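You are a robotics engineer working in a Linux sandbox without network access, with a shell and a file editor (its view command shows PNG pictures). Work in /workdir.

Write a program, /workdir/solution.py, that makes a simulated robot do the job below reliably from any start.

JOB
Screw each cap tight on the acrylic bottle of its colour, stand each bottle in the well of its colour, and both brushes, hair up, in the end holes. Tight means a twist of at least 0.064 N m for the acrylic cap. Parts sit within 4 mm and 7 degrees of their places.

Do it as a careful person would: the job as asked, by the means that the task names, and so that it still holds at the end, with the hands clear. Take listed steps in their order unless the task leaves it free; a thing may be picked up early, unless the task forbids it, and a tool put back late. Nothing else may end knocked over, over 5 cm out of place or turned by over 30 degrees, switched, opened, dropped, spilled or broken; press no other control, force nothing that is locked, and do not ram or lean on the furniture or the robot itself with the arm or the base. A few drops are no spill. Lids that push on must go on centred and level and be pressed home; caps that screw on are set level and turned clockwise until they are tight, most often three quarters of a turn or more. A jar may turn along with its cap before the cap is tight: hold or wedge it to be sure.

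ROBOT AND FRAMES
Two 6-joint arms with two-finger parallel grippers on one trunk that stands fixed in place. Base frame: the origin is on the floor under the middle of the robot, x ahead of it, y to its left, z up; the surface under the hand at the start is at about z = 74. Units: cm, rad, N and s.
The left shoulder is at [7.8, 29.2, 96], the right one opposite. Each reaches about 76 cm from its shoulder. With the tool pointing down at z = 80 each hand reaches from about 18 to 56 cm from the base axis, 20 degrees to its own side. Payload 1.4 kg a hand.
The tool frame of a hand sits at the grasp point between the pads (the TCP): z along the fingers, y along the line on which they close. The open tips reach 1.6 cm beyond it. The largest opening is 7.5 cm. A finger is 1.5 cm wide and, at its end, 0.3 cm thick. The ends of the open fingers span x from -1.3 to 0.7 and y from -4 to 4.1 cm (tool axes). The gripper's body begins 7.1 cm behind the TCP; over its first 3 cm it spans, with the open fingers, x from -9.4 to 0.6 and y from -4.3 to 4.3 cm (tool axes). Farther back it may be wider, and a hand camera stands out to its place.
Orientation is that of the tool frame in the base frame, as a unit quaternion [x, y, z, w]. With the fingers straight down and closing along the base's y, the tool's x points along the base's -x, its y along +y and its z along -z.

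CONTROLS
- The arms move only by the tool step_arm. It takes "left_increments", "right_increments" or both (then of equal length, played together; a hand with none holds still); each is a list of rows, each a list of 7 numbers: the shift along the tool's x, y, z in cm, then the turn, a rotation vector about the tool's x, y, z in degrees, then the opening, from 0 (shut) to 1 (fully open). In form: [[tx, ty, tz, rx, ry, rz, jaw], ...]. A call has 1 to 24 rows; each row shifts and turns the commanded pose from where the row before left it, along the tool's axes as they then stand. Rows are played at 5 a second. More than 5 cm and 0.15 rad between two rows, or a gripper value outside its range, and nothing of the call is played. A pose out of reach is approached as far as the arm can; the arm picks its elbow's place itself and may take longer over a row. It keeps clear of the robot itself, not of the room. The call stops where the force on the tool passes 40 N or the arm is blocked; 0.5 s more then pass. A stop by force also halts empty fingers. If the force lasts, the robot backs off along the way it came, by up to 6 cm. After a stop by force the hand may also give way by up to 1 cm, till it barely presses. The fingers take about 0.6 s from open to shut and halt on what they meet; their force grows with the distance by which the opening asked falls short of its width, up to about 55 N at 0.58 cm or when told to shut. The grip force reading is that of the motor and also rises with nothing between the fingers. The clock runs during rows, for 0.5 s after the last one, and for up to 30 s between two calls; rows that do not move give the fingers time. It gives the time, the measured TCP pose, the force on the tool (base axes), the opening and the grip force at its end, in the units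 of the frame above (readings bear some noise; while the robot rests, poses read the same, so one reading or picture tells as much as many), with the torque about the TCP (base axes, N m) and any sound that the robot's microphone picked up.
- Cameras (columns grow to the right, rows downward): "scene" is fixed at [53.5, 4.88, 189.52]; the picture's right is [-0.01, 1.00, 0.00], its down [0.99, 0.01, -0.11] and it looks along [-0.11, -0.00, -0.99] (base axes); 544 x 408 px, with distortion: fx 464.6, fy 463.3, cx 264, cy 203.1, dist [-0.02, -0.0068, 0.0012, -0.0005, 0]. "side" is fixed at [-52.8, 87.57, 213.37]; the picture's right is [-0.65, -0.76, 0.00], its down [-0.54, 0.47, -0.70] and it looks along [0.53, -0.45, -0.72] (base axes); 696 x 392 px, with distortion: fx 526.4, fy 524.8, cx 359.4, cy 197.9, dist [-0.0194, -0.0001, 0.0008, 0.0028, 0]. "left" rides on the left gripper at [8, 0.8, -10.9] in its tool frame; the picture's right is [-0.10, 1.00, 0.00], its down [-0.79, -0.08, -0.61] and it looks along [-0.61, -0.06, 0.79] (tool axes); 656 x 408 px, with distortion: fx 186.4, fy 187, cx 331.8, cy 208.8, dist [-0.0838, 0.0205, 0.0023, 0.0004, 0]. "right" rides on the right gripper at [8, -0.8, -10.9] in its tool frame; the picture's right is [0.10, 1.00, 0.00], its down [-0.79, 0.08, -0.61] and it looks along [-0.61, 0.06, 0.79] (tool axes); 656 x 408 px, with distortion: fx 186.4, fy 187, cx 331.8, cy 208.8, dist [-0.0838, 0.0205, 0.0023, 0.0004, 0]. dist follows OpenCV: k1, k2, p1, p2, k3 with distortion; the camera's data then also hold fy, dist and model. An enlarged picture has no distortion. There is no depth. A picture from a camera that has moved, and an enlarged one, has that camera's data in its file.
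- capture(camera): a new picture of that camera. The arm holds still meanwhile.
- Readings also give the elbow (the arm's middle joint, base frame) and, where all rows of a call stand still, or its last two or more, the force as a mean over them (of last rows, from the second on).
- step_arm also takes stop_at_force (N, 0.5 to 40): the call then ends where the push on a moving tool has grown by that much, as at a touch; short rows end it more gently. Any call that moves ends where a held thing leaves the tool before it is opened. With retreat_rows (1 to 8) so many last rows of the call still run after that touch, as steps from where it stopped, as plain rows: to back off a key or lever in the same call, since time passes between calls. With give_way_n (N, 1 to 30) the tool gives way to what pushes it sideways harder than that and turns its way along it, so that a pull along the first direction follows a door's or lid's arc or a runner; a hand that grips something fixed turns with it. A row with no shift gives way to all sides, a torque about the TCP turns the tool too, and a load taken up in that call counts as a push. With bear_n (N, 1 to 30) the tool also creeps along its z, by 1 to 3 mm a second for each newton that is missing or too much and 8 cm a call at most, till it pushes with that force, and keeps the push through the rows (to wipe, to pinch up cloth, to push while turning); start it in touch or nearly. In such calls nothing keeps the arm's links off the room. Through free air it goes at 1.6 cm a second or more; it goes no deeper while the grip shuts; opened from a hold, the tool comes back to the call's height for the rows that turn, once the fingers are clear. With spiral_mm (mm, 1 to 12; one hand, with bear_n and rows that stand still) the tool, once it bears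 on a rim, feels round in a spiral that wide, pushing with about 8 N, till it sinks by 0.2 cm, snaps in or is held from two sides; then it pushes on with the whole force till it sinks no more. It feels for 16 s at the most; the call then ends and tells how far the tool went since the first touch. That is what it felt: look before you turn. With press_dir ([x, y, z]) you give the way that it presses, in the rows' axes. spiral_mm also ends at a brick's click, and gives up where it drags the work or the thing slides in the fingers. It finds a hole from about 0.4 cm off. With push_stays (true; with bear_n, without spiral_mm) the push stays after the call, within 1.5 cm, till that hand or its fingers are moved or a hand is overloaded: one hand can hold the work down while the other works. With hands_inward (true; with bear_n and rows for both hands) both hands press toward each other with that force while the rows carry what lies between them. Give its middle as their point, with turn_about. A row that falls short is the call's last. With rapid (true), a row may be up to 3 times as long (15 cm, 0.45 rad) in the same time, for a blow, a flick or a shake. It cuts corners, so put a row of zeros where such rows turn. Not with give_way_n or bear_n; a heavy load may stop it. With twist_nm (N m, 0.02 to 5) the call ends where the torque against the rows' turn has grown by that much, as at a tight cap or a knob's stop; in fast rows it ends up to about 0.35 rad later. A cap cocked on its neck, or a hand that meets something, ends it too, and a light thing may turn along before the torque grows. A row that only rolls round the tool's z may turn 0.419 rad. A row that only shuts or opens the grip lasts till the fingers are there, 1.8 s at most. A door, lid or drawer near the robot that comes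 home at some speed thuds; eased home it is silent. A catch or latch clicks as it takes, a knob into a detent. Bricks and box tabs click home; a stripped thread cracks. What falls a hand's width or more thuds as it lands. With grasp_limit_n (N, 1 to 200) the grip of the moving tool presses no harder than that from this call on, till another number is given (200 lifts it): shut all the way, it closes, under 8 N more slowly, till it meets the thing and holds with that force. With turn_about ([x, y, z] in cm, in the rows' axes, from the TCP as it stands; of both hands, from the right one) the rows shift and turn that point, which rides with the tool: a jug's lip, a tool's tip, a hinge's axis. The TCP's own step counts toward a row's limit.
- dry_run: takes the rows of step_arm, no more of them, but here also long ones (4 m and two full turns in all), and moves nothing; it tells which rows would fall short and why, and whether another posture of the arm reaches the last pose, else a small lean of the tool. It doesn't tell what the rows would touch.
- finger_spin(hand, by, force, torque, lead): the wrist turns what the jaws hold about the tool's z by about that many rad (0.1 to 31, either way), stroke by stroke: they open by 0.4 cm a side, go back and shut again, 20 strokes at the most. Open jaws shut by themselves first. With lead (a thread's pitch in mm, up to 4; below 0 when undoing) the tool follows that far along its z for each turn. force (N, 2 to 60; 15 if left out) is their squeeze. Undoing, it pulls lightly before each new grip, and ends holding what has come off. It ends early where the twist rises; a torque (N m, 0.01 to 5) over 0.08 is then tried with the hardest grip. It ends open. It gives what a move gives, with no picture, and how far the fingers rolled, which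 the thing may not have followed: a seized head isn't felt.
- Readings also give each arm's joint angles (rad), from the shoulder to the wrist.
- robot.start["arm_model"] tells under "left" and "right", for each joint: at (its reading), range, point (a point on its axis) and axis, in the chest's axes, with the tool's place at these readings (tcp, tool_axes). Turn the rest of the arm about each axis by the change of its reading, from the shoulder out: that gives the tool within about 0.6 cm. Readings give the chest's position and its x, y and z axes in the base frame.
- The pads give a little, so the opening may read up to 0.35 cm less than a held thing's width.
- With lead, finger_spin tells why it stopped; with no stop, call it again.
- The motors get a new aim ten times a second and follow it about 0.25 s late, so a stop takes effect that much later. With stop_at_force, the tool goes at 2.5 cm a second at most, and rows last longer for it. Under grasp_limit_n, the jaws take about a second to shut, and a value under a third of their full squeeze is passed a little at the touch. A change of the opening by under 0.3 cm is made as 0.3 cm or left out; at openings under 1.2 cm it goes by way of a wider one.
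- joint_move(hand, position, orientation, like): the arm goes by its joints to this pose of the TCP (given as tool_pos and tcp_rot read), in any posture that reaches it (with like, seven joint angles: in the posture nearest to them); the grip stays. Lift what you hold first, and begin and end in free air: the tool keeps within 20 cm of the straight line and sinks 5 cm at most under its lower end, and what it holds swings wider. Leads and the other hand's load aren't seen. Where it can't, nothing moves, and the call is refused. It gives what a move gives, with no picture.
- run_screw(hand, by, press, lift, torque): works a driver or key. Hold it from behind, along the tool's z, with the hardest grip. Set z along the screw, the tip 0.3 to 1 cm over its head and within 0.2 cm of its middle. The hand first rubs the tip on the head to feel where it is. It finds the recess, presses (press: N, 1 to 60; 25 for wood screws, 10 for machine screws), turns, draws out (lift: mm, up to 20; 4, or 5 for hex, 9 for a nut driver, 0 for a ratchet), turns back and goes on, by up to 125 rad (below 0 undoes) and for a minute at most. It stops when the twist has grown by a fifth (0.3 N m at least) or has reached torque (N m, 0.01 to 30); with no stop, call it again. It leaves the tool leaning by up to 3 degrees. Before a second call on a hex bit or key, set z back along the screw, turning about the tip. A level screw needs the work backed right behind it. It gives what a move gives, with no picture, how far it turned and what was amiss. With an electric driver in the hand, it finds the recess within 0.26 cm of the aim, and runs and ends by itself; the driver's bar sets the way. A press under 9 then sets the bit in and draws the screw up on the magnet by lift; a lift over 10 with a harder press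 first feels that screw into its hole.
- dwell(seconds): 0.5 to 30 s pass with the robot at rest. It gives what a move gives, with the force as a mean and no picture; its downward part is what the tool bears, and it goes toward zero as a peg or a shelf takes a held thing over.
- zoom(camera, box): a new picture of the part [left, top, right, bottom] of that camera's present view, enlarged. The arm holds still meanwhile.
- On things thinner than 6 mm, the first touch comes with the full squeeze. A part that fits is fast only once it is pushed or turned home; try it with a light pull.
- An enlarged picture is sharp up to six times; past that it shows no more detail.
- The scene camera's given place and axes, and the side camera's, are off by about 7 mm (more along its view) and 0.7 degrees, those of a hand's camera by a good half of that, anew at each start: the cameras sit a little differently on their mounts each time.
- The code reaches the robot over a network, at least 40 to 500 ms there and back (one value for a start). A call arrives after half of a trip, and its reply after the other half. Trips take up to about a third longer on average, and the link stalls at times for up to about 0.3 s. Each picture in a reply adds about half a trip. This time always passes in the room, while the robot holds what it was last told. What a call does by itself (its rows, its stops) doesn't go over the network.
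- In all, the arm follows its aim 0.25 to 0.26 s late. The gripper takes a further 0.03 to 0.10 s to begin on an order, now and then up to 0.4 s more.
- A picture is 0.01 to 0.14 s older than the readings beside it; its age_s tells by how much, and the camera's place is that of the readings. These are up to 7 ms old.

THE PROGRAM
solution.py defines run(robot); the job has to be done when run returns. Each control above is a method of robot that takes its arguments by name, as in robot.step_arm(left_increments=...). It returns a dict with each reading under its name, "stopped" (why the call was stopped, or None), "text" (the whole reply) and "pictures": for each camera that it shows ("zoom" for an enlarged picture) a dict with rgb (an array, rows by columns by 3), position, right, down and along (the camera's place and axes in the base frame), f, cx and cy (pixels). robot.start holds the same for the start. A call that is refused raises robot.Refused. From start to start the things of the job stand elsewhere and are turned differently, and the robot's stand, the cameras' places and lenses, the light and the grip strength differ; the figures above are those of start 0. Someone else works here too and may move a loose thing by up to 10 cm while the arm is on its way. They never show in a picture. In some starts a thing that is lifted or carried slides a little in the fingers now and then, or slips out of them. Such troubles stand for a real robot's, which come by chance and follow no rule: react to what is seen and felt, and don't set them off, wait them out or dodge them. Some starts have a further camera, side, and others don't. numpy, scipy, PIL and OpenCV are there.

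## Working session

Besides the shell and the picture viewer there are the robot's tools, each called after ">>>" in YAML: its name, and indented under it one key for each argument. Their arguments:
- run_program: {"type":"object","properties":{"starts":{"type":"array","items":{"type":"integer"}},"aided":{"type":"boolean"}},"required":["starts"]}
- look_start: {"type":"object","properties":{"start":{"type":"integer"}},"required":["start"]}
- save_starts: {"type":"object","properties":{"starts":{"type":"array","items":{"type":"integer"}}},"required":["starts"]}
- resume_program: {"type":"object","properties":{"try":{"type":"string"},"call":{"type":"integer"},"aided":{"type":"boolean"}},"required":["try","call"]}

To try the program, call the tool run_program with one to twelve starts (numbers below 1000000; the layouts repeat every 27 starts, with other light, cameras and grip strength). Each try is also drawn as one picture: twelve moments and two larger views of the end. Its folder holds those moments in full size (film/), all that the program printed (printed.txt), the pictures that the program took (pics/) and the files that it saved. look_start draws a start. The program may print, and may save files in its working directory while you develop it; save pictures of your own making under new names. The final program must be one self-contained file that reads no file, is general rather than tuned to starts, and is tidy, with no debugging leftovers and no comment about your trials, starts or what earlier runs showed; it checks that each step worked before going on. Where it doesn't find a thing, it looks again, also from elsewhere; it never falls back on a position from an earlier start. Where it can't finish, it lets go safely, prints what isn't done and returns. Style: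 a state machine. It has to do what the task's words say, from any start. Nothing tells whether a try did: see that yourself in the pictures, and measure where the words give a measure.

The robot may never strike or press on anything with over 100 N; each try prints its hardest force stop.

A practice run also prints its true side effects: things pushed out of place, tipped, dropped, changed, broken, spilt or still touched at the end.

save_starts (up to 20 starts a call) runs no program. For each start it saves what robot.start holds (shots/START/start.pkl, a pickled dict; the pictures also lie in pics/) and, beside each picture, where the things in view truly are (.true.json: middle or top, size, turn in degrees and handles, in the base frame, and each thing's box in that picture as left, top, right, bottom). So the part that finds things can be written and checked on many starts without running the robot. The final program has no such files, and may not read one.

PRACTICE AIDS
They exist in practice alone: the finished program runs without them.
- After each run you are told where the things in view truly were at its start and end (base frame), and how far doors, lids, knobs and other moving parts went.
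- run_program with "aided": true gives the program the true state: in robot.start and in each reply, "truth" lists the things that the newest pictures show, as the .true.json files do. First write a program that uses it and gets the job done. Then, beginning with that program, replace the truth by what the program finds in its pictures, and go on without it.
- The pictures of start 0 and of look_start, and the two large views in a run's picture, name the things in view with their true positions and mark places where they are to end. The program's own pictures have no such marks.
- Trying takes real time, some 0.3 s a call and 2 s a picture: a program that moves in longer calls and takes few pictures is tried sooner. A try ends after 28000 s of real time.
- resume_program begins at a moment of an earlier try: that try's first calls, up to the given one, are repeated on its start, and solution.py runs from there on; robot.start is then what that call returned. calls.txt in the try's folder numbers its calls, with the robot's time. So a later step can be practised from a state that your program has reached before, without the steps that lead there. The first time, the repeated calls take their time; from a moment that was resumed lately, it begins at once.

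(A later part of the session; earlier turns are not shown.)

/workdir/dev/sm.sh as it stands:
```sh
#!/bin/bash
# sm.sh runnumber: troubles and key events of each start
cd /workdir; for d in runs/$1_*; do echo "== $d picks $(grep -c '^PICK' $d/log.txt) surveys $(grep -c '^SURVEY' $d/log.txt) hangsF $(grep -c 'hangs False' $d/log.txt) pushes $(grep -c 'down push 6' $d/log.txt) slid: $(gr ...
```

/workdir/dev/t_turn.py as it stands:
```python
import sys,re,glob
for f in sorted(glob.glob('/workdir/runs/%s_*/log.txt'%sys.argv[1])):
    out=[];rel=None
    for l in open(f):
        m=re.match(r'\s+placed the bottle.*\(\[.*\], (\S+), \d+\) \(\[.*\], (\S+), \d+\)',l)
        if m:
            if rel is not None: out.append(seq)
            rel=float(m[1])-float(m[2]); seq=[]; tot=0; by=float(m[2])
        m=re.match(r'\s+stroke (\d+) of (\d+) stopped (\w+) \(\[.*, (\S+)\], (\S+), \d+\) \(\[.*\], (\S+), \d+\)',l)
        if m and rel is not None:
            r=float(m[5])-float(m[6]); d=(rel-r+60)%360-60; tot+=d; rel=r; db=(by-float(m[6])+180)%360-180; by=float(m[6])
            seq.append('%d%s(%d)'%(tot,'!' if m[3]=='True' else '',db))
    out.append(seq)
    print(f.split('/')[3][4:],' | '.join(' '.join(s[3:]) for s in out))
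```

>>> run_program:
  starts: [297,303,311,313,315,318,319,323,300,305,308,321]
  aided: true

```text
start 297: the program ran to its end; ended at 2608 s after 1277 calls; force stops 0; side effects: none; picture: runs/034_start297/film.png
truly, at the start (base frame, cm): acrylic bottle middle [39.0, -31.0, 79.0], turned 178.0 degrees; acrylic bottle middle [55.5, 17.2, 79.0], turned -157.0 degrees; acrylic bottle middle [32.7, -36.3, 79.0], turned 143.0 degrees; acrylic bottle middle [39.6, 49.9, 75.7], turned 176.0 degrees; acrylic bottle middle [47.3, 35.9, 79.0], turned 0.0 degrees; shader brush middle [31.0, 3.3, 76.3], turned -1.0 degrees; shader brush middle [35.8, 3.3, 76.3], turned -1.0 degrees; acrylic cap middle [60.1, 22.9, 75.5], turned 9.0 degrees; acrylic cap middle [34.0, -20.2, 75.6], turned 165.0 degrees; acrylic cap middle [40.3, 18.3, 75.6], turned 125.0 degrees; acrylic cap middle [49.6, -29.9, 75.6], turned 10.0 degrees; acrylic cap middle [54.3, -5.1, 75.6], turned -61.0 degrees; paint stand middle [47.6, 3.0, 77.9], turned -90.0 degrees; painting board middle [43.0, 3.0, 75.1], turned -90.0 degrees
truly, at the end (base frame, cm): acrylic bottle middle [47.9, 13.7, 79.6], turned 136.0 degrees; acrylic bottle middle [47.8, 8.4, 79.6], turned 45.0 degrees; acrylic bottle middle [47.8, 2.9, 79.6], turned -165.0 degrees; acrylic bottle middle [47.9, -2.5, 79.6], turned 124.0 degrees; acrylic bottle middle [48.1, -8.0, 79.6], turned 12.0 degrees; shader brush middle [48.0, -12.4, 84.9], turned 0.0 degrees; shader brush middle [47.7, 18.4, 84.9], turned 0.0 degrees; acrylic cap middle [47.9, 13.7, 84.0], turned -126.0 degrees; acrylic cap middle [47.8, 8.4, 84.0], turned 144.0 degrees; acrylic cap middle [47.8, 2.9, 84.0], turned 12.0 degrees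; acrylic cap middle [47.9, -2.5, 84.0], turned 122.0 degrees; acrylic cap middle [48.1, -8.0, 84.0], turned 0.0 degrees
PICK: the cap of well 4 is not to be seen where it should be
PLACE: the left arm was stopped: stopped in row 5 (left hand): the held thing left the tool; the commanded pose is now the measured one
All caps are tight, and all bottles and brushes stand in their places.
calls 1277 t 2607.9 cpu 138 MB 296

start 303: the program ran to its end; ended at 2102 s after 1263 calls; force stops 0; side effects: none; picture: runs/034_start303/film.png
truly, at the start (base frame, cm): acrylic bottle middle [27.0, -5.4, 79.0], turned -63.0 degrees; acrylic bottle middle [31.7, 55.2, 75.7], turned 175.0 degrees; acrylic bottle middle [31.5, -12.6, 79.0], turned -87.0 degrees; acrylic bottle middle [32.6, 34.3, 79.0], turned 108.0 degrees; acrylic bottle middle [48.9, 15.6, 79.0], turned 77.0 degrees; shader brush middle [21.0, 8.3, 76.3], turned -1.0 degrees; shader brush middle [25.8, 8.3, 76.3], turned -1.0 degrees; acrylic cap middle [20.6, 40.0, 75.6], turned -118.0 degrees; acrylic cap middle [17.3, -7.5, 75.6], turned -109.0 degrees; acrylic cap middle [39.4, 39.6, 75.6], turned -145.0 degrees; acrylic cap middle [31.0, -17.3, 75.6], turned 104.0 degrees; acrylic cap middle [24.3, -21.1, 75.6], turned -56.0 degrees; paint stand middle [37.6, 8.0, 77.9], turned -90.0 degrees; painting board middle [33.0, 8.0, 75.1], turned -90.0 degrees; paint stand leaflet middle [67.9, 11.7, 87.3], turned -82.0 degrees
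truly, at the end (base frame, cm): acrylic bottle middle [37.9, 18.8, 79.6], turned -48.0 degrees; acrylic bottle middle [37.9, 13.3, 79.6], turned -148.0 degrees; acrylic bottle middle [37.9, 7.9, 79.6], turned 88.0 degrees; acrylic bottle middle [37.9, 2.5, 79.6], turned 0.0 degrees; acrylic bottle middle [38.0, -2.9, 79.6], turned 87.0 degrees; shader brush middle [37.9, 23.3, 84.9], turned -17.0 degrees; shader brush middle [37.9, -7.3, 84.9], turned -15.0 degrees; acrylic cap middle [37.9, 18.8, 84.0], turned -119.0 degrees; acrylic cap middle [37.9, 13.3, 84.0], turned -106.0 degrees; acrylic cap middle [37.9, 7.9, 84.0], turned -29.0 degrees; acrylic cap middle [37.9, 2.5, 84.0], turned 118.0 degrees; acrylic cap middle [38.0, -2.9, 84.0], turned -170.0 degrees
PICK: the cap of well 3 is not to be seen where it should be
PICK: the fingers have missed a brush
All caps are tight, and all bottles and brushes stand in their places.
calls 1263 t 2102.3 cpu 154 MB 297

start 311: the program ran to its end; ended at 1835 s after 1121 calls; force stops 0; side effects: none; picture: runs/034_start311/film.png
truly, at the start (base frame, cm): acrylic bottle middle [41.0, -52.8, 75.8], turned 176.0 degrees; acrylic bottle middle [58.9, 21.7, 79.0], turned -1.0 degrees; acrylic bottle middle [39.5, -25.4, 79.0], turned -58.0 degrees; acrylic bottle middle [63.8, 14.5, 79.0], turned 69.0 degrees; acrylic bottle middle [62.0, -12.3, 79.0], turned 69.0 degrees; shader brush middle [36.0, -6.7, 76.3], turned -1.0 degrees; shader brush middle [40.8, -6.7, 76.3], turned -1.0 degrees; acrylic cap middle [49.5, 13.5, 75.6], turned 162.0 degrees; acrylic cap middle [31.7, -30.7, 75.6], turned -70.0 degrees; acrylic cap middle [33.2, 27.7, 75.6], turned 51.0 degrees; acrylic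 cap middle [45.4, -19.2, 75.6], turned -16.0 degrees; acrylic cap middle [55.2, -35.7, 75.6], turned -42.0 degrees; painting board middle [48.0, -7.0, 75.1], turned -90.0 degrees; paint stand middle [52.6, -7.0, 77.9], turned -90.0 degrees
truly, at the end (base frame, cm): acrylic bottle middle [52.9, 3.7, 79.6], turned -25.0 degrees; acrylic bottle middle [52.9, -1.6, 79.6], turned -52.0 degrees; acrylic bottle middle [52.9, -7.1, 79.6], turned -26.0 degrees; acrylic bottle middle [52.9, -12.5, 79.6], turned 56.0 degrees; acrylic bottle middle [52.9, -17.8, 79.6], turned -92.0 degrees; shader brush middle [53.0, 8.3, 84.9], turned -14.0 degrees; shader brush middle [52.8, -22.5, 84.9], turned 28.0 degrees; acrylic cap middle [52.9, 3.7, 84.0], turned 18.0 degrees; acrylic cap middle [52.9, -1.6, 84.0], turned -62.0 degrees; acrylic cap middle [52.9, -7.1, 84.0], turned 70.0 degrees; acrylic cap middle [52.9, -12.5, 84.0], turned 10.0 degrees; acrylic cap middle [52.9, -17.8, 84.0], turned -144.0 degrees
PICK: the cap of well 2 is not to be seen where it should be
All caps are tight, and all bottles and brushes stand in their places.
calls 1121 t 1835.4 cpu 106 MB 299

start 313: the program ran to its end; ended at 2103 s after 1245 calls; force stops 0; side effects: none; picture: runs/034_start313/film.png
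truly, at the start (base frame, cm): acrylic bottle middle [51.1, -53.3, 75.8], turned 1.0 degrees; acrylic bottle middle [62.5, 3.1, 79.0], turned 1.0 degrees; acrylic bottle middle [59.0, -34.2, 79.0], turned -130.0 degrees; acrylic bottle middle [40.9, 17.6, 79.0], turned 171.0 degrees; acrylic bottle middle [62.9, -10.5, 79.0], turned -45.0 degrees; shader brush middle [36.0, -6.7, 76.3], turned -1.0 degrees; shader brush middle [40.8, -6.7, 76.3], turned -1.0 degrees; acrylic cap middle [54.5, 28.9, 75.6], turned -126.0 degrees; acrylic cap middle [37.7, -34.2, 75.6], turned 180.0 degrees; acrylic cap middle [30.7, 13.4, 75.4], turned 144.0 degrees; acrylic cap middle [30.8, -26.1, 75.4], turned -104.0 degrees; acrylic cap middle [45.0, -26.2, 75.6], turned -74.0 degrees; painting board middle [48.0, -7.0, 75.1], turned -90.0 degrees; paint stand middle [52.6, -7.0, 77.9], turned -90.0 degrees
truly, at the end (base frame, cm): acrylic bottle middle [52.9, 3.7, 79.6], turned 52.0 degrees; acrylic bottle middle [52.9, -1.5, 79.6], turned 2.0 degrees; acrylic bottle middle [52.8, -6.9, 79.6], turned -17.0 degrees; acrylic bottle middle [52.9, -12.4, 79.6], turned -161.0 degrees; acrylic bottle middle [52.9, -17.9, 79.6], turned -32.0 degrees; shader brush middle [53.0, 8.3, 84.9], turned -45.0 degrees; shader brush middle [53.0, -22.3, 84.9], turned 90.0 degrees; acrylic cap middle [52.9, 3.7, 84.0], turned -150.0 degrees; acrylic cap middle [52.9, -1.5, 84.0], turned -163.0 degrees; acrylic cap middle [52.8, -6.9, 84.0], turned 166.0 degrees; acrylic cap middle [52.9, -12.4, 84.0], turned -31.0 degrees; acrylic cap middle [52.9, -17.9, 84.0], turned -77.0 degrees
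PLACE: the bottle of well 5 is not to be seen where it should be
All caps are tight, and all bottles and brushes stand in their places.
calls 1245 t 2103.2 cpu 130 MB 299

start 315: the program ran to its end; ended at 2029 s after 1269 calls; force stops 0; side effects: none; picture: runs/034_start315/film.png
truly, at the start (base frame, cm): acrylic bottle middle [37.3, -53.3, 75.7], turned -177.0 degrees; acrylic bottle middle [33.0, 26.1, 79.0], turned 17.0 degrees; acrylic bottle middle [53.2, -33.1, 79.0], turned -99.0 degrees; acrylic bottle middle [34.5, 15.5, 79.0], turned 53.0 degrees; acrylic bottle middle [63.9, -6.1, 79.0], turned -123.0 degrees; shader brush middle [36.0, -6.7, 76.3], turned -1.0 degrees; shader brush middle [40.8, -6.7, 76.3], turned -1.0 degrees; acrylic cap middle [45.4, 6.0, 75.6], turned 80.0 degrees; acrylic cap middle [42.3, -20.2, 75.6], turned -91.0 degrees; acrylic cap middle [46.4, 22.8, 75.6], turned 23.0 degrees; acrylic cap middle [59.2, -35.4, 75.6], turned 34.0 degrees; acrylic cap middle [31.7, -39.2, 75.6], turned -132.0 degrees; painting board middle [48.0, -7.0, 75.1], turned -90.0 degrees; paint stand middle [52.6, -7.0, 77.9], turned -90.0 degrees
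truly, at the end (base frame, cm): acrylic bottle middle [52.9, 3.7, 79.6], turned -71.0 degrees; acrylic bottle middle [52.9, -1.6, 79.6], turned -44.0 degrees; acrylic bottle middle [52.9, -7.1, 79.6], turned -42.0 degrees; acrylic bottle middle [52.9, -12.5, 79.6], turned 40.0 degrees; acrylic bottle middle [52.9, -17.7, 79.6], turned -136.0 degrees; shader brush middle [53.0, 8.4, 84.9], turned 59.0 degrees; shader brush middle [53.0, -22.3, 84.9], turned 28.0 degrees; acrylic cap middle [52.9, 3.7, 84.0], turned -171.0 degrees; acrylic cap middle [52.9, -1.6, 84.0], turned -59.0 degrees; acrylic cap middle [52.9, -7.1, 84.0], turned 9.0 degrees; acrylic cap middle [52.9, -12.5, 84.0], turned 111.0 degrees; acrylic cap middle [52.9, -17.7, 84.0], turned -99.0 degrees
TIGHTEN: the bottle of well 4 is not to be seen where it should be
PLACE: the left arm was stopped: stopped in row 10 (left hand): the held thing left the tool; the commanded pose is now the measured one
All caps are tight, and all bottles and brushes stand in their places.
calls 1269 t 2029.1 cpu 129 MB 299

start 318: the program ran to its end; ended at 1940 s after 1087 calls; force stops 0; side effects: none; picture: runs/034_start318/film.png
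truly, at the start (base frame, cm): acrylic bottle middle [26.1, -40.9, 79.0], turned -25.0 degrees; acrylic bottle middle [50.1, 0.2, 79.0], turned 5.0 degrees; acrylic bottle middle [35.4, -24.5, 79.0], turned -174.0 degrees; acrylic bottle middle [50.0, 30.0, 79.0], turned 16.0 degrees; acrylic bottle middle [32.5, 45.4, 75.8], turned 177.0 degrees; shader brush middle [26.0, -1.7, 76.3], turned -1.0 degrees; shader brush middle [30.8, -1.7, 76.3], turned -1.0 degrees; acrylic cap middle [53.2, 11.2, 75.6], turned -68.0 degrees; acrylic cap middle [34.9, -41.0, 75.6], turned -2.0 degrees; acrylic cap middle [51.1, 17.3, 75.6], turned 156.0 degrees; acrylic cap middle [21.8, -11.8, 75.6], turned 26.0 degrees; acrylic cap middle [20.2, -35.7, 75.3], turned -169.0 degrees; paint stand middle [42.6, -2.0, 77.9], turned -90.0 degrees; painting board middle [38.0, -2.0, 75.1], turned -90.0 degrees; paint stand leaflet middle [70.3, -12.1, 87.3], turned -78.0 degrees
truly, at the end (base frame, cm): acrylic bottle middle [42.9, 8.8, 79.6], turned 40.0 degrees; acrylic bottle middle [43.0, 3.3, 79.6], turned 101.0 degrees; acrylic bottle middle [42.8, -1.9, 79.6], turned -153.0 degrees; acrylic bottle middle [42.7, -7.4, 79.6], turned -75.0 degrees; acrylic bottle middle [42.9, -12.8, 79.6], turned 73.0 degrees; shader brush middle [42.9, -17.4, 84.9], turned -45.0 degrees; shader brush middle [42.8, 13.4, 84.9], turned -45.0 degrees; acrylic cap middle [42.9, 8.8, 84.0], turned -141.0 degrees; acrylic cap middle [43.0, 3.3, 84.0], turned 139.0 degrees; acrylic cap middle [42.8, -1.9, 84.0], turned 56.0 degrees; acrylic cap middle [42.7, -7.4, 84.0], turned 23.0 degrees; acrylic cap middle [42.9, -12.8, 84.0], turned 76.0 degrees
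PLACE: the right arm was stopped: stopped in row 4 (right hand): the held thing left the tool; the commanded pose is now the measured one
All caps are tight, and all bottles and brushes stand in their places.
calls 1087 t 1940.3 cpu 101 MB 297

start 319: the program ran to its end; ended at 1919 s after 1057 calls; force stops 0; side effects: none; picture: runs/034_start319/film.png
truly, at the start (base frame, cm): acrylic bottle middle [51.5, -26.2, 79.0], turned 13.0 degrees; acrylic bottle middle [36.5, 35.0, 79.0], turned 104.0 degrees; acrylic bottle middle [34.5, -17.3, 79.0], turned 127.0 degrees; acrylic bottle middle [27.2, 44.3, 75.7], turned -174.0 degrees; acrylic bottle middle [54.9, 12.3, 79.0], turned 7.0 degrees; shader brush middle [31.0, -1.7, 76.3], turned -1.0 degrees; shader brush middle [35.8, -1.7, 76.3], turned -1.0 degrees; acrylic cap middle [30.3, 19.2, 75.6], turned -46.0 degrees; acrylic cap middle [31.3, -41.4, 75.6], turned -173.0 degrees; acrylic cap middle [51.1, 28.5, 75.6], turned -173.0 degrees; acrylic cap middle [46.5, -40.6, 75.6], turned 78.0 degrees; acrylic cap middle [46.2, -35.2, 75.6], turned -90.0 degrees; painting board middle [43.0, -2.0, 75.1], turned -90.0 degrees; paint stand middle [47.6, -2.0, 77.9], turned -90.0 degrees
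truly, at the end (base frame, cm): acrylic bottle middle [47.9, 8.7, 79.6], turned -15.0 degrees; acrylic bottle middle [47.9, 3.2, 79.6], turned 72.0 degrees; acrylic bottle middle [47.9, -2.0, 79.6], turned -155.0 degrees; acrylic bottle middle [47.8, -7.5, 79.6], turned 13.0 degrees; acrylic bottle middle [47.9, -12.8, 79.6], turned -55.0 degrees; shader brush middle [48.0, -17.5, 84.9], turned 0.0 degrees; shader brush middle [47.7, 13.4, 84.9], turned 5.0 degrees; acrylic cap middle [47.9, 8.7, 84.0], turned -134.0 degrees; acrylic cap middle [47.9, 3.2, 84.0], turned 80.0 degrees; acrylic cap middle [47.9, -2.0, 84.0], turned 70.0 degrees; acrylic cap middle [47.8, -7.5, 84.0], turned 167.0 degrees; acrylic cap middle [47.9, -12.8, 84.0], turned 78.0 degrees
All caps are tight, and all bottles and brushes stand in their places.
calls 1057 t 1919.1 cpu 93 MB 295

start 323: the program ran to its end; ended at 2280 s after 1210 calls; force stops 0; side effects: none; picture: runs/034_start323/film.png
truly, at the start (base frame, cm): acrylic bottle middle [43.6, -27.5, 79.0], turned -93.0 degrees; acrylic bottle middle [50.3, 5.3, 79.0], turned 89.0 degrees; acrylic bottle middle [21.8, -33.0, 79.0], turned -98.0 degrees; acrylic bottle middle [52.2, 21.5, 79.0], turned 31.0 degrees; acrylic bottle middle [60.7, -11.0, 79.0], turned -40.0 degrees; shader brush middle [34.8, -1.9, 76.3], turned -46.0 degrees; shader brush middle [38.2, -5.3, 76.3], turned -46.0 degrees; acrylic cap middle [36.8, 6.1, 75.6], turned -114.0 degrees; acrylic cap middle [19.2, -15.3, 75.6], turned 154.0 degrees; acrylic cap middle [63.9, 9.6, 75.6], turned 166.0 degrees; acrylic cap middle [25.2, -24.6, 75.6], turned 113.0 degrees; acrylic cap middle [41.4, -34.1, 75.6], turned 92.0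 degrees; paint stand middle [46.4, -13.9, 77.9], turned -135.0 degrees; painting board middle [43.1, -10.6, 75.1], turned -135.0 degrees; paint stand leaflet middle [67.1, -28.5, 87.3], turned -136.0 degrees
truly, at the end (base frame, cm): acrylic bottle middle [54.2, -6.5, 79.6], turned -79.0 degrees; acrylic bottle middle [50.4, -10.5, 79.6], turned -171.0 degrees; acrylic bottle middle [46.6, -14.1, 79.6], turned 146.0 degrees; acrylic bottle middle [42.7, -17.9, 79.6], turned -119.0 degrees; acrylic bottle middle [38.9, -21.7, 79.6], turned -140.0 degrees; shader brush middle [57.5, -3.3, 84.9], turned -14.0 degrees; shader brush middle [35.7, -24.7, 84.9], turned -45.0 degrees; acrylic cap middle [54.2, -6.5, 84.0], turned 155.0 degrees; acrylic cap middle [50.4, -10.5, 84.0], turned -154.0 degrees; acrylic cap middle [46.6, -14.1, 84.0], turned -70.0 degrees; acrylic cap middle [42.7, -17.9, 84.0], turned 140.0 degrees; acrylic cap middle [38.9, -21.7, 84.0], turned 23.0 degrees
PICK: the cap of well 2 is not to be seen where it should be
All caps are tight, and all bottles and brushes stand in their places.
calls 1210 t 2279.8 cpu 132 MB 297

start 300: the program ran to its end; ended at 2297 s after 1287 calls; force stops 0; side effects: none; picture: runs/034_start300/film.png
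truly, at the start (base frame, cm): acrylic bottle middle [63.1, -0.4, 79.0], turned 145.0 degrees; acrylic bottle middle [54.3, 41.0, 79.0], turned -41.0 degrees; acrylic bottle middle [39.6, -32.8, 79.0], turned -100.0 degrees; acrylic bottle middle [51.8, 28.1, 79.0], turned -157.0 degrees; acrylic bottle middle [35.9, 27.6, 79.0], turned -34.0 degrees; shader brush middle [36.0, 3.3, 76.3], turned -1.0 degrees; shader brush middle [40.8, 3.3, 76.3], turned -1.0 degrees; acrylic cap middle [40.0, 43.5, 75.6], turned 177.0 degrees; acrylic cap middle [63.8, -10.6, 75.6], turned -171.0 degrees; acrylic cap middle [35.0, 37.8, 75.6], turned 50.0 degrees; acrylic cap middle [55.2, -19.7, 75.6], turned 104.0 degrees; acrylic cap middle [55.7, -29.3, 75.6], turned -81.0 degrees; painting board middle [48.0, 3.0, 75.1], turned -90.0 degrees; paint stand middle [52.6, 3.0, 77.9], turned -90.0 degrees
truly, at the end (base frame, cm): acrylic bottle middle [52.9, 13.8, 79.6], turned -121.0 degrees; acrylic bottle middle [52.9, 8.3, 79.6], turned 100.0 degrees; acrylic bottle middle [52.9, 2.9, 79.6], turned -96.0 degrees; acrylic bottle middle [52.9, -2.5, 79.6], turned 89.0 degrees; acrylic bottle middle [52.9, -8.0, 79.6], turned -45.0 degrees; shader brush middle [53.0, -12.3, 84.9], turned 0.0 degrees; shader brush middle [53.0, 18.3, 84.9], turned -15.0 degrees; acrylic cap middle [52.9, 13.8, 84.0], turned 39.0 degrees; acrylic cap middle [52.9, 8.3, 84.0], turned -90.0 degrees; acrylic cap middle [52.9, 2.9, 84.0], turned -78.0 degrees; acrylic cap middle [52.9, -2.5, 84.0], turned 138.0 degrees; acrylic cap middle [52.9, -8.0, 84.0], turned 154.0 degrees
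All caps are tight, and all bottles and brushes stand in their places.
calls 1287 t 2297.3 cpu 128 MB 296

start 305: the program ran to its end; ended at 1903 s after 1153 calls; force stops 0; side effects: none; picture: runs/034_start305/film.png
truly, at the start (base frame, cm): acrylic bottle middle [61.7, 3.9, 79.0], turned -51.0 degrees; acrylic bottle middle [61.5, 30.5, 79.0], turned -73.0 degrees; acrylic bottle middle [45.3, -16.2, 79.0], turned 71.0 degrees; acrylic bottle middle [53.8, 47.6, 79.0], turned 169.0 degrees; acrylic bottle middle [37.5, 33.8, 79.0], turned 2.0 degrees; shader brush middle [36.0, 8.3, 76.3], turned -1.0 degrees; shader brush middle [40.8, 8.3, 76.3], turned -1.0 degrees; acrylic cap middle [30.6, -1.9, 75.4], turned 4.0 degrees; acrylic cap middle [47.9, -32.6, 75.5], turned 33.0 degrees; acrylic cap middle [31.0, 12.3, 75.5], turned -162.0 degrees; acrylic cap middle [34.8, -15.1, 75.6], turned -101.0 degrees; acrylic cap middle [51.3, -24.9, 75.6], turned -66.0 degrees; painting board middle [48.0, 8.0, 75.1], turned -90.0 degrees; paint stand middle [52.6, 8.0, 77.9], turned -90.0 degrees
truly, at the end (base frame, cm): acrylic bottle middle [53.0, 18.7, 79.6], turned 33.0 degrees; acrylic bottle middle [52.9, 13.3, 79.6], turned 1.0 degrees; acrylic bottle middle [52.9, 8.1, 79.6], turned 53.0 degrees; acrylic bottle middle [52.9, 2.6, 79.6], turned 69.0 degrees; acrylic bottle middle [52.9, -2.9, 79.6], turned -58.0 degrees; shader brush middle [52.9, -7.2, 84.9], turned -1.0 degrees; shader brush middle [52.9, 23.2, 84.9], turned 15.0 degrees; acrylic cap middle [53.0, 18.7, 84.0], turned 56.0 degrees; acrylic cap middle [52.9, 13.3, 84.0], turned 96.0 degrees; acrylic cap middle [52.9, 8.1, 84.0], turned 39.0 degrees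; acrylic cap middle [52.9, 2.6, 84.0], turned 38.0 degrees; acrylic cap middle [52.9, -2.9, 84.0], turned -97.0 degrees
All caps are tight, and all bottles and brushes stand in their places.
calls 1153 t 1902.8 cpu 110 MB 295

start 308: the program ran to its end; ended at 2231 s after 1075 calls; force stops 0; side effects: none; picture: runs/034_start308/film.png
truly, at the start (base frame, cm): acrylic bottle middle [52.8, -31.8, 79.0], turned -76.0 degrees; acrylic bottle middle [41.0, 24.7, 79.0], turned 90.0 degrees; acrylic bottle middle [43.3, -38.6, 79.0], turned 179.0 degrees; acrylic bottle middle [55.9, 36.5, 79.0], turned 43.0 degrees; acrylic bottle middle [64.7, -8.4, 79.0], turned 48.0 degrees; shader brush middle [41.0, -1.7, 76.3], turned -1.0 degrees; shader brush middle [45.8, -1.7, 76.3], turned -1.0 degrees; acrylic cap middle [50.4, -4.1, 75.6], turned -145.0 degrees; acrylic cap middle [50.9, -38.8, 75.6], turned 0.0 degrees; acrylic cap middle [37.2, 36.1, 75.6], turned 61.0 degrees; acrylic cap middle [43.5, -16.5, 75.6], turned -17.0 degrees; acrylic cap middle [65.5, -31.6, 75.6], turned -14.0 degrees; painting board middle [53.0, -2.0, 75.1], turned -90.0 degrees; paint stand middle [57.6, -2.0, 77.9], turned -90.0 degrees
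truly, at the end (base frame, cm): acrylic bottle middle [57.9, 8.8, 79.6], turned -59.0 degrees; acrylic bottle middle [57.8, 3.5, 79.6], turned 53.0 degrees; acrylic bottle middle [57.9, -2.1, 79.6], turned -151.0 degrees; acrylic bottle middle [57.8, -7.5, 79.6], turned 71.0 degrees; acrylic bottle middle [57.9, -12.8, 79.6], turned 57.0 degrees; shader brush middle [57.7, 13.5, 84.9], turned -13.0 degrees; shader brush middle [57.9, -17.3, 84.9], turned 30.0 degrees; acrylic cap middle [57.9, 8.8, 84.0], turned -144.0 degrees; acrylic cap middle [57.8, 3.5, 84.0], turned 69.0 degrees; acrylic cap middle [57.9, -2.1, 84.0], turned -60.0 degrees; acrylic cap middle [57.8, -7.5, 84.0], turned -49.0 degrees; acrylic cap middle [57.9, -12.8, 84.0], turned -23.0 degrees
All caps are tight, and all bottles and brushes stand in their places.
calls 1075 t 2230.5 cpu 99 MB 299

start 321: the program ran to its end; ended at 2374 s after 1211 calls; force stops 0; side effects: none; picture: runs/034_start321/film.png
truly, at the start (base frame, cm): acrylic bottle middle [26.3, -37.0, 79.0], turned 68.0 degrees; acrylic bottle middle [26.9, 34.8, 79.0], turned -167.0 degrees; acrylic bottle middle [39.4, -41.0, 79.0], turned -66.0 degrees; acrylic bottle middle [25.9, 29.3, 79.0], turned 166.0 degrees; acrylic bottle middle [50.0, 14.0, 79.0], turned 19.0 degrees; shader brush middle [26.0, -1.7, 76.3], turned -1.0 degrees; shader brush middle [30.8, -1.7, 76.3], turned -1.0 degrees; acrylic cap middle [46.2, 35.9, 75.6], turned 44.0 degrees; acrylic cap middle [54.2, -6.7, 75.6], turned 142.0 degrees; acrylic cap middle [20.4, 30.1, 75.4], turned 115.0 degrees; acrylic cap middle [29.7, -42.9, 75.4], turned 128.0 degrees; acrylic cap middle [25.5, -14.7, 75.6], turned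 -124.0 degrees; paint stand middle [42.6, -2.0, 77.9], turned -90.0 degrees; painting board middle [38.0, -2.0, 75.1], turned -90.0 degrees
truly, at the end (base frame, cm): acrylic bottle middle [42.9, 8.8, 79.6], turned 67.0 degrees; acrylic bottle middle [42.8, 3.3, 79.6], turned -132.0 degrees; acrylic bottle middle [42.9, -2.1, 79.6], turned -7.0 degrees; acrylic bottle middle [42.9, -7.3, 79.6], turned 139.0 degrees; acrylic bottle middle [43.0, -12.7, 79.6], turned -49.0 degrees; shader brush middle [42.8, -17.4, 84.9], turned -1.0 degrees; shader brush middle [42.9, 13.3, 84.9], turned -41.0 degrees; acrylic cap middle [42.9, 8.8, 84.0], turned 163.0 degrees; acrylic cap middle [42.8, 3.3, 84.0], turned -56.0 degrees; acrylic cap middle [42.9, -2.1, 84.0], turned -23.0 degrees; acrylic cap middle [42.9, -7.3, 84.0], turned 8.0 degrees; acrylic cap middle [43.0, -12.7, 84.0], turned -132.0 degrees
All caps are tight, and all bottles and brushes stand in their places.
calls 1211 t 2373.6 cpu 218 MB 315
```

```bash
cd /workdir; ls runs | tail -13; dev/sm.sh 034 | grep -v "stops so far" | cut -c1-220; python3 dev/t_turn.py 034 | cut -c1-200
```

```text
033_start284
034_start297
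034_start300
034_start303
034_start305
034_start308
034_start311
034_start313
034_start315
034_start318
034_start319
034_start321
034_start323
== runs/034_start297 picks 27 surveys 3 hangsF 0 pushes 16 slid: 0.6 0.51  calls 1277 t 2607.9 cpu 138 MB 296
   PICK 595:   !!! Trouble('the cap of well 4 is not to be seen where it should be') 
   PLACE 1055:   !!! Trouble('the left arm was stopped: stopped in row 5 (left hand): the held thing left the tool; the commanded pose is now the meas
== runs/034_start300 picks 32 surveys 1 hangsF 0 pushes 17 slid: 0.67  calls 1287 t 2297.3 cpu 128 MB 296
== runs/034_start303 picks 22 surveys 5 hangsF 4 pushes 21 slid: 0.49  calls 1263 t 2102.3 cpu 154 MB 297
   PICK 384:   !!! Trouble('the cap of well 3 is not to be seen where it should be') 
   PICK 1049:   !!! Trouble('the fingers have missed a brush') 
== runs/034_start305 picks 23 surveys 1 hangsF 0 pushes 15 slid: 0.58  calls 1153 t 1902.8 cpu 110 MB 295
== runs/034_start308 picks 21 surveys 1 hangsF 0 pushes 17 slid: 1.22  calls 1075 t 2230.5 cpu 99 MB 299
   TIGHTEN 459:       ABSENT #461 the bottle of well 3 share 0.47 n 43 paint 0.43
== runs/034_start311 picks 22 surveys 2 hangsF 0 pushes 15 slid:  calls 1121 t 1835.4 cpu 106 MB 299
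   PICK 268:   !!! Trouble('the cap of well 2 is not to be seen where it should be') 
== runs/034_start313 picks 25 surveys 2 hangsF 0 pushes 18 slid: 0.64  calls 1245 t 2103.2 cpu 130 MB 299
   TIGHTEN 650:       ABSENT #652 the bottle of well 4 share 0.49 n 44 paint 0.09
   PLACE 799:   !!! Trouble('the bottle of well 5 is not to be seen where it should be') 
== runs/034_start315 picks 23 surveys 3 hangsF 0 pushes 15 slid: 0.48  calls 1269 t 2029.1 cpu 129 MB 299
   TIGHTEN 618:   !!! Trouble('the bottle of well 4 is not to be seen where it should be') 
   PLACE 1131:    [call 1132 {'heard': 'thud', 'stopped in row 10 (left hand)': 'the held thing left the tool; the commanded pose is now the measured 
   PLACE 1131:   !!! Trouble('the left arm was stopped: stopped in row 10 (left hand): the held thing left the tool; the commanded pose is now the mea
== runs/034_start318 picks 20 surveys 2 hangsF 2 pushes 18 slid: 0.71 1.3  calls 1087 t 1940.3 cpu 101 MB 297
   PLACE 910:   !!! Trouble('the right arm was stopped: stopped in row 4 (right hand): the held thing left the tool; the commanded pose is now the mea
== runs/034_start319 picks 20 surveys 1 hangsF 0 pushes 15 slid:  calls 1057 t 1919.1 cpu 93 MB 295
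   TIGHTEN 709:       ABSENT #711 the bottle of well 5 share 0.43 n 39 paint 0.13
== runs/034_start321 picks 23 surveys 2 hangsF 2 pushes 19 slid: 0.7 0.68  calls 1211 t 2373.6 cpu 218 MB 315
   SURVEY 46:       the bottle of well 4 8.82 MISSING
== runs/034_start323 picks 25 surveys 2 hangsF 0 pushes 16 slid: 0.69 0.5  calls 1210 t 2279.8 cpu 132 MB 297
   PICK 277:   !!! Trouble('the cap of well 2 is not to be seen where it should be') 
start297 446(1) 595!(1) 709!(1) 717(-3) | 448(1) 598!(1) 721!(15) 721(1) | 449(1) 598!(1) 719!(0) 721(20) | 449(1) 598(1) 720!(18) 720!(7) 720(4) | 448(1) 597(1) 720!(17) 721!(1) 720(4)
start300 447(1) 595!(3) 711!(3) 717(-3) | 447(1) 594(3) 715!(20) 718!(-2) 720(0) | 447(1) 596(2) 719!(17) 719!(2) 720(1) | 448(2) 597!(1) 707!(1) 720(3) | 449(1) 598(2) 720!(18) 720!(2) 720(2)
start303 445(2) 592!(3) 711!(1) 720(2) | 446(1) 596!(1) 711!(1) 718(-4) | 447(2) 596!(1) 710!(2) 719(-3) | 445(3) 593(2) 716!(18) 719!(5) 720(1) | 447(1) 597!(1) 719!(6) 720(2)
start305 448(1) 597!(1) 713!(2) 720(9) | 447(2) 594(3) 717!(18) 720!(-2) 720(2) | 448(0) 597!(1) 601(0) 630(1) 720!(10) 720!(2) 719(3) | 446(1) 595!(1) 720!(8) 719(4) | 184(1) 333(1) 481(2) 630(1) 719
start308 448(1) 597(1) 720!(18) 720!(1) 720(3) | 444(2) 593!(2) 709!(5) 719(4) | 446(1) 595!(2) 720!(2) 719(6) | 447(1) 595!(2) 714!(3) 720(-2) | 445(1) 592!(3) 715!(1) 720(4)
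start311 449(0) 598(1) 720!(18) 720(2) 720!(30) 720(3) | 447!(1) 451(0) 481(0) 631!(1) 634(-1) 663!(1) 720!(5) 720(3) | 446(0) 596!(1) 718!(2) 719(6) | 448(1) 597!(1) 720!(14) 720(3) | 447(2) 596!(1) 
start313 446(2) 592!(4) 710(3) 721(18) 721!(29) 721(3) | 445(2) 593(2) 717!(17) 720!(1) 720(2) | 445(2) 593!(2) 711!(12) 720(3) | 448(2) 597!(1) 715!(7) 720(1) | 446(1) 594(1) 720!(14) 721(2) 720!(30)
start315 448(1) 597(1) 720!(18) 720!(2) 719(4) | 447(1) 597(0) 720!(17) 720!(2) 720(3) | 303(-1) 331(1) 480!(1) 482(0) 511(1) 661!(0) 710!(0) 716(-4) | 445(1) 594(1) 720!(14) 719!(3) 720!(2) 720!(2) 7
start318 447(1) 595(2) 720!(16) 719!(4) 720(3) | 438(4) 585!(3) 703(2) 719!(15) 719(2) | 442(2) 589!(3) 712!(2) 721(-3) | 444(2) 592!(2) 712(8) 720!(22) 720(3) | 445(2) 594!(2) 713!(4) 720(3)
start319 444(1) 593!(1) 713!(18) 720(3) | 445(2) 594!(1) 714(12) 719!(25) 719(4) | 444(1) 591!(3) 711!(17) 719(5) | 445(3) 595(1) 713!(22) 719(3) 720(30) 720!(30) 720(2) | 446(2) 595!(1) 709(2) 720!(2
start321 448(1) 596(2) 719!(17) 720!(1) 720(16) | 447(1) 594(3) 720!(14) 720!(3) 720(2) | 446(2) 595!(2) 716!(3) 720(-1) | 446(2) 595!(1) 710!(0) 718(-2) | 446(2) 594!(1) 712!(1) 719(-4)
start323 446(1) 594(2) 719(16) 719!(29) 720!(1) 720(2) | 447(1) 596!(2) 713!(2) 720(3) | 445(2) 595(1) 716!(19) 721!(3) 720(2) | 443(4) 591!(2) 702(0) 720(12) 719!(30) 720(6) | 448(2) 597(1) 720!(17) 
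```

```bash
cd /workdir; cat dev/t_turn.py; cat dev/trace.py | head -120
```

```text
import sys,re,glob
for f in sorted(glob.glob('/workdir/runs/%s_*/log.txt'%sys.argv[1])):
    out=[];rel=None
    for l in open(f):
        m=re.match(r'\s+placed the bottle.*\(\[.*\], (\S+), \d+\) \(\[.*\], (\S+), \d+\)',l)
        if m:
            if rel is not None: out.append(seq)
            rel=float(m[1])-float(m[2]); seq=[]; tot=0; by=float(m[2])
        m=re.match(r'\s+stroke (\d+) of (\d+) stopped (\w+) \(\[.*, (\S+)\], (\S+), \d+\) \(\[.*\], (\S+), \d+\)',l)
        if m and rel is not None:
            r=float(m[5])-float(m[6]); d=(rel-r+60)%360-60; tot+=d; rel=r; db=(by-float(m[6])+180)%360-180; by=float(m[6])
            seq.append('%d%s(%d)'%(tot,'!' if m[3]=='True' else '',db))
    out.append(seq)
    print(f.split('/')[3][4:],' | '.join(' '.join(s[3:]) for s in out))
RESUME=None
MODES={}
#CONFIG
_T0=time.process_time(); REC=[]
def _truth_of(thing,scene):
    """nearest true thing of that kind, in my frame"""
    R=_R[0]; st=[t for t in R.truth if t['name']=='paint stand']
    if st: _R[1]=Stand(*st[0]['centre'][:2],np.radians(st[0]['yaw']+90))
    if _R[1] is None or scene.stand is None: return None
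    name={'cap':'acrylic cap','bottle':'acrylic bottle','brush':'shader brush'}[thing.shape.name]
    ref=thing.at(4.4) if name=='acrylic bottle' else thing.middle
    C=[(scene.stand.at(_R[1].local(np.array(t['centre']))),t) for t in R.truth if t['name']==name]
    if not C: return None
    c,t=min(C,key=lambda x:norm(x[0]-ref)); return ref-c,t
def _err(thing,scene):
    x=_truth_of(thing,scene)
    return '' if x is None else 'err %s tilt %.1f/%s'%(x[0],np.degrees(thing.tilt()),x[1]['tilt'])
def _near(name,p):
    C=[t for t in _R[0].truth if t['name']==name]
    if not C or _R[1] is None: return None
    p=_R[1].at(_J[0].scene.stand.local(p)); t=min(C,key=lambda t:norm(t['centre']-p)); return t['centre'],t['yaw'],t['tilt']
_R=[None,None]; _J=[None]
def wrap(cls,name,before=None,after=None):
    f=getattr(cls,name) if isinstance(cls,type) else globals()[name]
    def g(*a,**k):
        if before: before(*a,**k)
        r=f(*a,**k)
        if after: after(r,*a,**k)
        return r
    if isinstance(cls,type): setattr(cls,name,g)
    else: globals()[name]=g
def slim(v):
    w=object.__new__(View); w.__dict__.update({k:x for k,x in v.__dict__.items() if k not in('rgb','hidden','edge_field','tint','softened')}); return w
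def _look(view,cam,points):
    view.call=_R[0].n
    if isinstance(cam,HandCamera): view.hand=(cam.arm.pose(),cam.arm.gap)
wrap(Camera,'look',after=_look)
_deep=[0]
def _fit(r,thing,views,solids,spread,rng=None,side=None,slack=0.001):
    if _J[0].state.name not in('SURVEY','VERIFY'):
        REC.append(dict(thing=replace(thing),views=[slim(v) for v in views],solids=solids,spread=spread,side=side,slack=slack,out=r.thing,share=r.fit.share(),truth=_truth_of(r.thing,_J[0].scene)))
        if np.min(slack)<.01: P('      fit #%d %s L%.2f sp %.2f share %.2f n %s paint %.2f d %s %s'%(views[0].call,thing.shape.name,thing.shape.length,spread[1],r.fit.share(),'+'.join('%d/%d'%x for x in zip(r.fit.matched,r.fit.shown)),r.painted,r.thing.middle-thing.middle,_err(r.thing,_J[0].scene)))
        elif r.is_absent(): P('      ABSENT #%d %s share %.2f n %d paint %.2f'%(views[0].call,thing,r.fit.share(),r.fit.count(),r.painted))
wrap(None,'fit_thing',after=_fit)
wrap(None,'fit_stand',after=lambda r,stand,view,*a: P('      stand #%d'%view.call,r and (r.origin-stand.origin,round(np.degrees(r.yaw-stand.yaw),2))))
wrap(Arm,'settle',after=lambda r,a,q,tol,pt: P('      settle %.2f/%.2f n%d'%(a.miss(q,pt),tol,_R[0].n)))
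wrap(Arm,'calibrate',after=lambda r,a: len(a.stations)>=8 and P('   cal',a.name,len(a.stations),'%.2f'%r,np.degrees(a.errors[:6]),a.errors[6:9],np.degrees(a.errors[9:14]),a.errors[14:17]))
SENDS=[]
def _send(r,a,aims,**o):
    import sys
    names=[]; f=sys._getframe()
    while f:
        if f.f_code.co_name not in('g','_send','run','<module>','_run_code'): names.append(f.f_code.co_name)
        f=f.f_back
    SENDS.append(dict(n=_R[0].n,t=_R[0].t,side=a.side,aims=np.array(aims),q=a.q,force=a.force,moment=_R[0].last[a.name+'_moment'],gap=a.gap,where=names[:5],stopped=r,errors=a.errors))
wrap(Arm,'send',after=_send)
def _glide(r,a,tcp,axes,stride=1.0,push=0.0):
    if stride==0.4: P('      down push %d: off %s F %s'%(push,a.pose()[0]-tcp,a.force))
wrap(Arm,'glide',after=_glide)
wrap(Worker,'close_on',after=lambda r,w,a,tcp,axes,th,width: P('      closed gap %.2f off %s'%(a.gap,a.pose()[0]-tcp)))
wrap(Worker,'inspect_load',after=lambda r,w,a,v: P('    load',a.load.middle,a.load.axis,'slid',r and round(r,2)))
wrap(Worker,'stroke',after=lambda r,w,a,tcp,arc,push,tw: P('    stroke %.0f of %d stopped %s'%(np.degrees(r[0]),10*len(arc)-10,r[1]),_near('acrylic cap',tcp),_near('acrylic bottle',tcp)))
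wrap(Worker,'tighten',after=lambda r,w,b,a,arc: P('    stroke 0 of 0 stopped End',_near('acrylic cap',b.at(8.8)),_near('acrylic bottle',b.middle)))
wrap(Worker,'hanging',after=lambda r,w,a,b: P('    hangs',bool(r),r and (r.middle,r.axis),_near('acrylic bottle',b.middle)))
def _placed(r,w,arm,thing,goals,onto=None):
    t=onto or thing
    P('    placed',t,t.at(0),'home' if w.scene.is_home(t) else '',_near({'cap':'acrylic cap','bottle':'acrylic bottle','brush':'shader brush'}[thing.shape.name],t.middle),onto and _near('acrylic bottle',t.middle))
wrap(Worker,'place',after=_placed)
def _survey(r,job):
    for t in job.scene.things(): P('     ',t,t.shape.length,'MISSING' if t.middle is None else (t.middle,_err(t,job.scene)))
wrap(Job,'survey',after=_survey)
def _desc(t):
    tcp,ax=t.arm.pose(t.pick)
    return '%s %s cost %.2f lean %.0f held %.0f from %s -> %s %s%s'%(t.thing,t.arm.name,t.cost,np.degrees(np.arccos(-ax[2,2])),np.degrees(np.arctan2(t.held.axis[0],-t.held.axis[2])),t.thing.middle,t.goal.at(0),'LYING' if t.goal.tilt()>1 else '','ONTO' if t.onto else '')
def _state(name):
    f=getattr(Job,name)
    def g(job):
        R=_R[0]
        if name in('choose','survey') and job.scene.hues is not None: dump('ck_%d.pkl'%R.n,R,job)
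        P('%s call %d t %.0f cpu %.0f'%(name.upper(),R.n,R.t,time.process_time()-_T0),_desc(job.transfer) if name=='pick' else job.subject if name=='tighten' else '')
        try: return f(job)
        except Exception as e:
            P('  !!! %r'%e, '' if isinstance(e,Trouble) else traceback.format_exc()); raise
    setattr(Job,name,g)
for _n in 'start survey choose pick place tighten recover verify finish'.split(): _state(_n)
import os
START=int(os.getcwd().split('start')[-1].split('_')[0])
def _limit(job):
    m=MODES.get(START,MODES.get(None))
    if m is None or job.scene.hues is None: return
    sc=job.scene
    for t in sc.bottles+sc.caps+sc.brushes:
        want=('b' in m) if t.shape is BRUSH else str(t.paint) in m
        if not want: t.failures=99
    if all(sc.is_home(t) or t.failures>=MOST_FAILURES for t in sc.bottles+sc.brushes):
        if '+' in m:
            MODES[START]=None
            for t in sc.bottles+sc.caps+sc.brushes: t.failures%=99
        else: job.searches=9
wrap(Job,'choose',before=_limit)
def run(robot):
    R=_R[0]=Counting(robot,RESUME[1] if RESUME else 0)
    _J[0]=load_state('/workdir/runs/%s/ck_%d.pkl'%RESUME,R) if RESUME else Job(R)
    if RESUME:
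        _J[0].early_views=[]
        for a,vs in getattr(_J[0].worker,'located',{}).items():
            a.stations=[]
            for v in vs: a.note(v)
    try: _J[0].run()
    finally:
        dump('rec.pkl',R,REC); dump('sends.pkl',R,SENDS); print('calls',R.n,'t',R.t,'cpu %.0f'%(time.process_time()-_T0),'MB',__import__('resource').getrusage(0).ru_maxrss//1024)
```

```bash
cd /workdir; grep -n "TIGHTEN" runs/034_start297/log.txt | head -40 | cut -c1-260; ls *.md notes* 2>/dev/null
```

```text
78:TIGHTEN call 149 t 313 cpu 23 the bottle of well 1
230:TIGHTEN call 345 t 708 cpu 39 the bottle of well 2
353:TIGHTEN call 504 t 1044 cpu 51 the bottle of well 3
496:TIGHTEN call 697 t 1432 cpu 72 the bottle of well 4
630:TIGHTEN call 855 t 1753 cpu 88 the bottle of well 5
```

```bash
cd /workdir; sed -n 78,112p runs/034_start297/log.txt | cut -c1-240
```

```text
TIGHTEN call 149 t 313 cpu 23 the bottle of well 1
      fit #154 bottle L10.45 sp 0.25 share 0.93 n 91/98 paint 0.90 d [-0.24 -0.07 -0.03] err [-0.01 -0.02 -0.03] tilt 0.1/0
      fit #154 bottle L10.25 sp 0.25 share 0.89 n 91/102 paint 0.90 d [-0.23 -0.07  0.11] err [-0.   -0.03  0.11] tilt 0.3/0
      fit #154 bottle L10.05 sp 0.25 share 0.86 n 88/102 paint 0.90 d [-0.23 -0.04  0.17] err [ 0.   -0.01  0.17] tilt 0.8/0
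      fit #154 bottle L9.85 sp 0.25 share 0.80 n 82/102 paint 0.90 d [-0.22  0.    0.15] err [0.01 0.04 0.15] tilt 1.3/0
      settle 0.09/0.09 n155
      closed gap 2.61 off [ 0.05  0.02 -0.1 ]
    stroke 149 of 150 stopped False ([47.4, 35.9, 84.0], -16.0, 0) ([47.4, 35.9, 79.0], 0.0, 0)
      fit #163 bottle L10.45 sp 0.25 share 0.93 n 92/99 paint 0.90 d [ 0.1  -0.09 -0.02] err [-0.    0.21 -0.02] tilt 0.7/0
      fit #163 bottle L10.25 sp 0.25 share 0.85 n 87/102 paint 0.90 d [ 0.1  -0.06  0.06] err [0.   0.23 0.06] tilt 0.2/0
      fit #163 bottle L10.05 sp 0.25 share 0.84 n 86/102 paint 0.90 d [ 0.1  -0.06  0.19] err [0.   0.23 0.19] tilt 0.3/0
      fit #163 bottle L9.85 sp 0.25 share 0.77 n 79/102 paint 0.90 d [ 0.11 -0.02  0.22] err [0.   0.26 0.22] tilt 0.9/0
      settle 0.05/0.09 n166
      closed gap 2.61 off [-0.03  0.01 -0.01]
    stroke 149 of 150 stopped False ([47.5, 35.6, 83.8], -166.0, 0) ([47.5, 35.6, 79.0], -1.0, 0)
      fit #174 bottle L10.45 sp 0.25 share 0.88 n 88/100 paint 0.90 d [ 0.21  0.12 -0.1 ] err [ 0.02  0.2  -0.1 ] tilt 1.0/0
      fit #174 bottle L10.25 sp 0.25 share 0.87 n 89/102 paint 0.90 d [0.22 0.14 0.  ] err [ 0.03  0.21 -0.  ] tilt 0.5/0
      fit #174 bottle L10.05 sp 0.25 share 0.86 n 88/102 paint 0.90 d [0.22 0.14 0.14] err [0.02 0.2  0.14] tilt 0.1/0
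      fit #174 bottle L9.85 sp 0.25 share 0.83 n 85/102 paint 0.90 d [0.22 0.17 0.19] err [0.03 0.23 0.19] tilt 0.6/0
      settle 0.02/0.09 n176
      closed gap 2.65 off [ 0.08 -0.01 -0.02]
    stroke 150 of 150 stopped False ([47.7, 35.8, 83.7], 44.0, 0) ([47.7, 35.8, 79.0], -3.0, 0)
      fit #184 bottle L10.45 sp 0.25 share 0.84 n 84/100 paint 0.90 d [ 0.3 -0.  -0.2] err [ 0.04  0.16 -0.2 ] tilt 1.1/0
      fit #184 bottle L10.25 sp 0.25 share 0.90 n 92/102 paint 0.90 d [ 0.3   0.   -0.05] err [ 0.04  0.16 -0.05] tilt 0.8/0
      fit #184 bottle L10.05 sp 0.25 share 0.84 n 86/102 paint 0.90 d [0.3  0.01 0.04] err [0.04 0.16 0.04] tilt 0.3/0
      fit #184 bottle L9.85 sp 0.25 share 0.89 n 91/102 paint 0.90 d [0.3  0.02 0.16] err [0.04 0.17 0.16] tilt 0.2/0
      settle 0.08/0.09 n187
      closed gap 2.61 off [-0.07  0.03 -0.04]
    stroke 149 of 150 stopped False ([48.0, 35.9, 83.6], -106.0, 0) ([48.0, 35.9, 79.0], -4.0, 0)
      fit #195 bottle L10.45 sp 0.25 share 0.74 n 73/99 paint 0.90 d [ 0.09  0.05 -0.27] err [ 0.04  0.08 -0.27] tilt 0.6/0
      fit #195 bottle L10.25 sp 0.25 share 0.83 n 84/101 paint 0.90 d [ 0.08  0.14 -0.13] err [ 0.03  0.17 -0.13] tilt 1.1/0
      fit #195 bottle L10.05 sp 0.25 share 0.92 n 93/101 paint 0.90 d [ 0.08  0.15 -0.02] err [ 0.03  0.17 -0.02] tilt 0.6/0
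      fit #195 bottle L9.85 sp 0.25 share 0.80 n 81/101 paint 0.90 d [0.08 0.14 0.11] err [0.03 0.17 0.11] tilt 0.2/0
      settle 0.07/0.09 n198
      closed gap 2.61 off [-0.08  0.01 -0.06]
```

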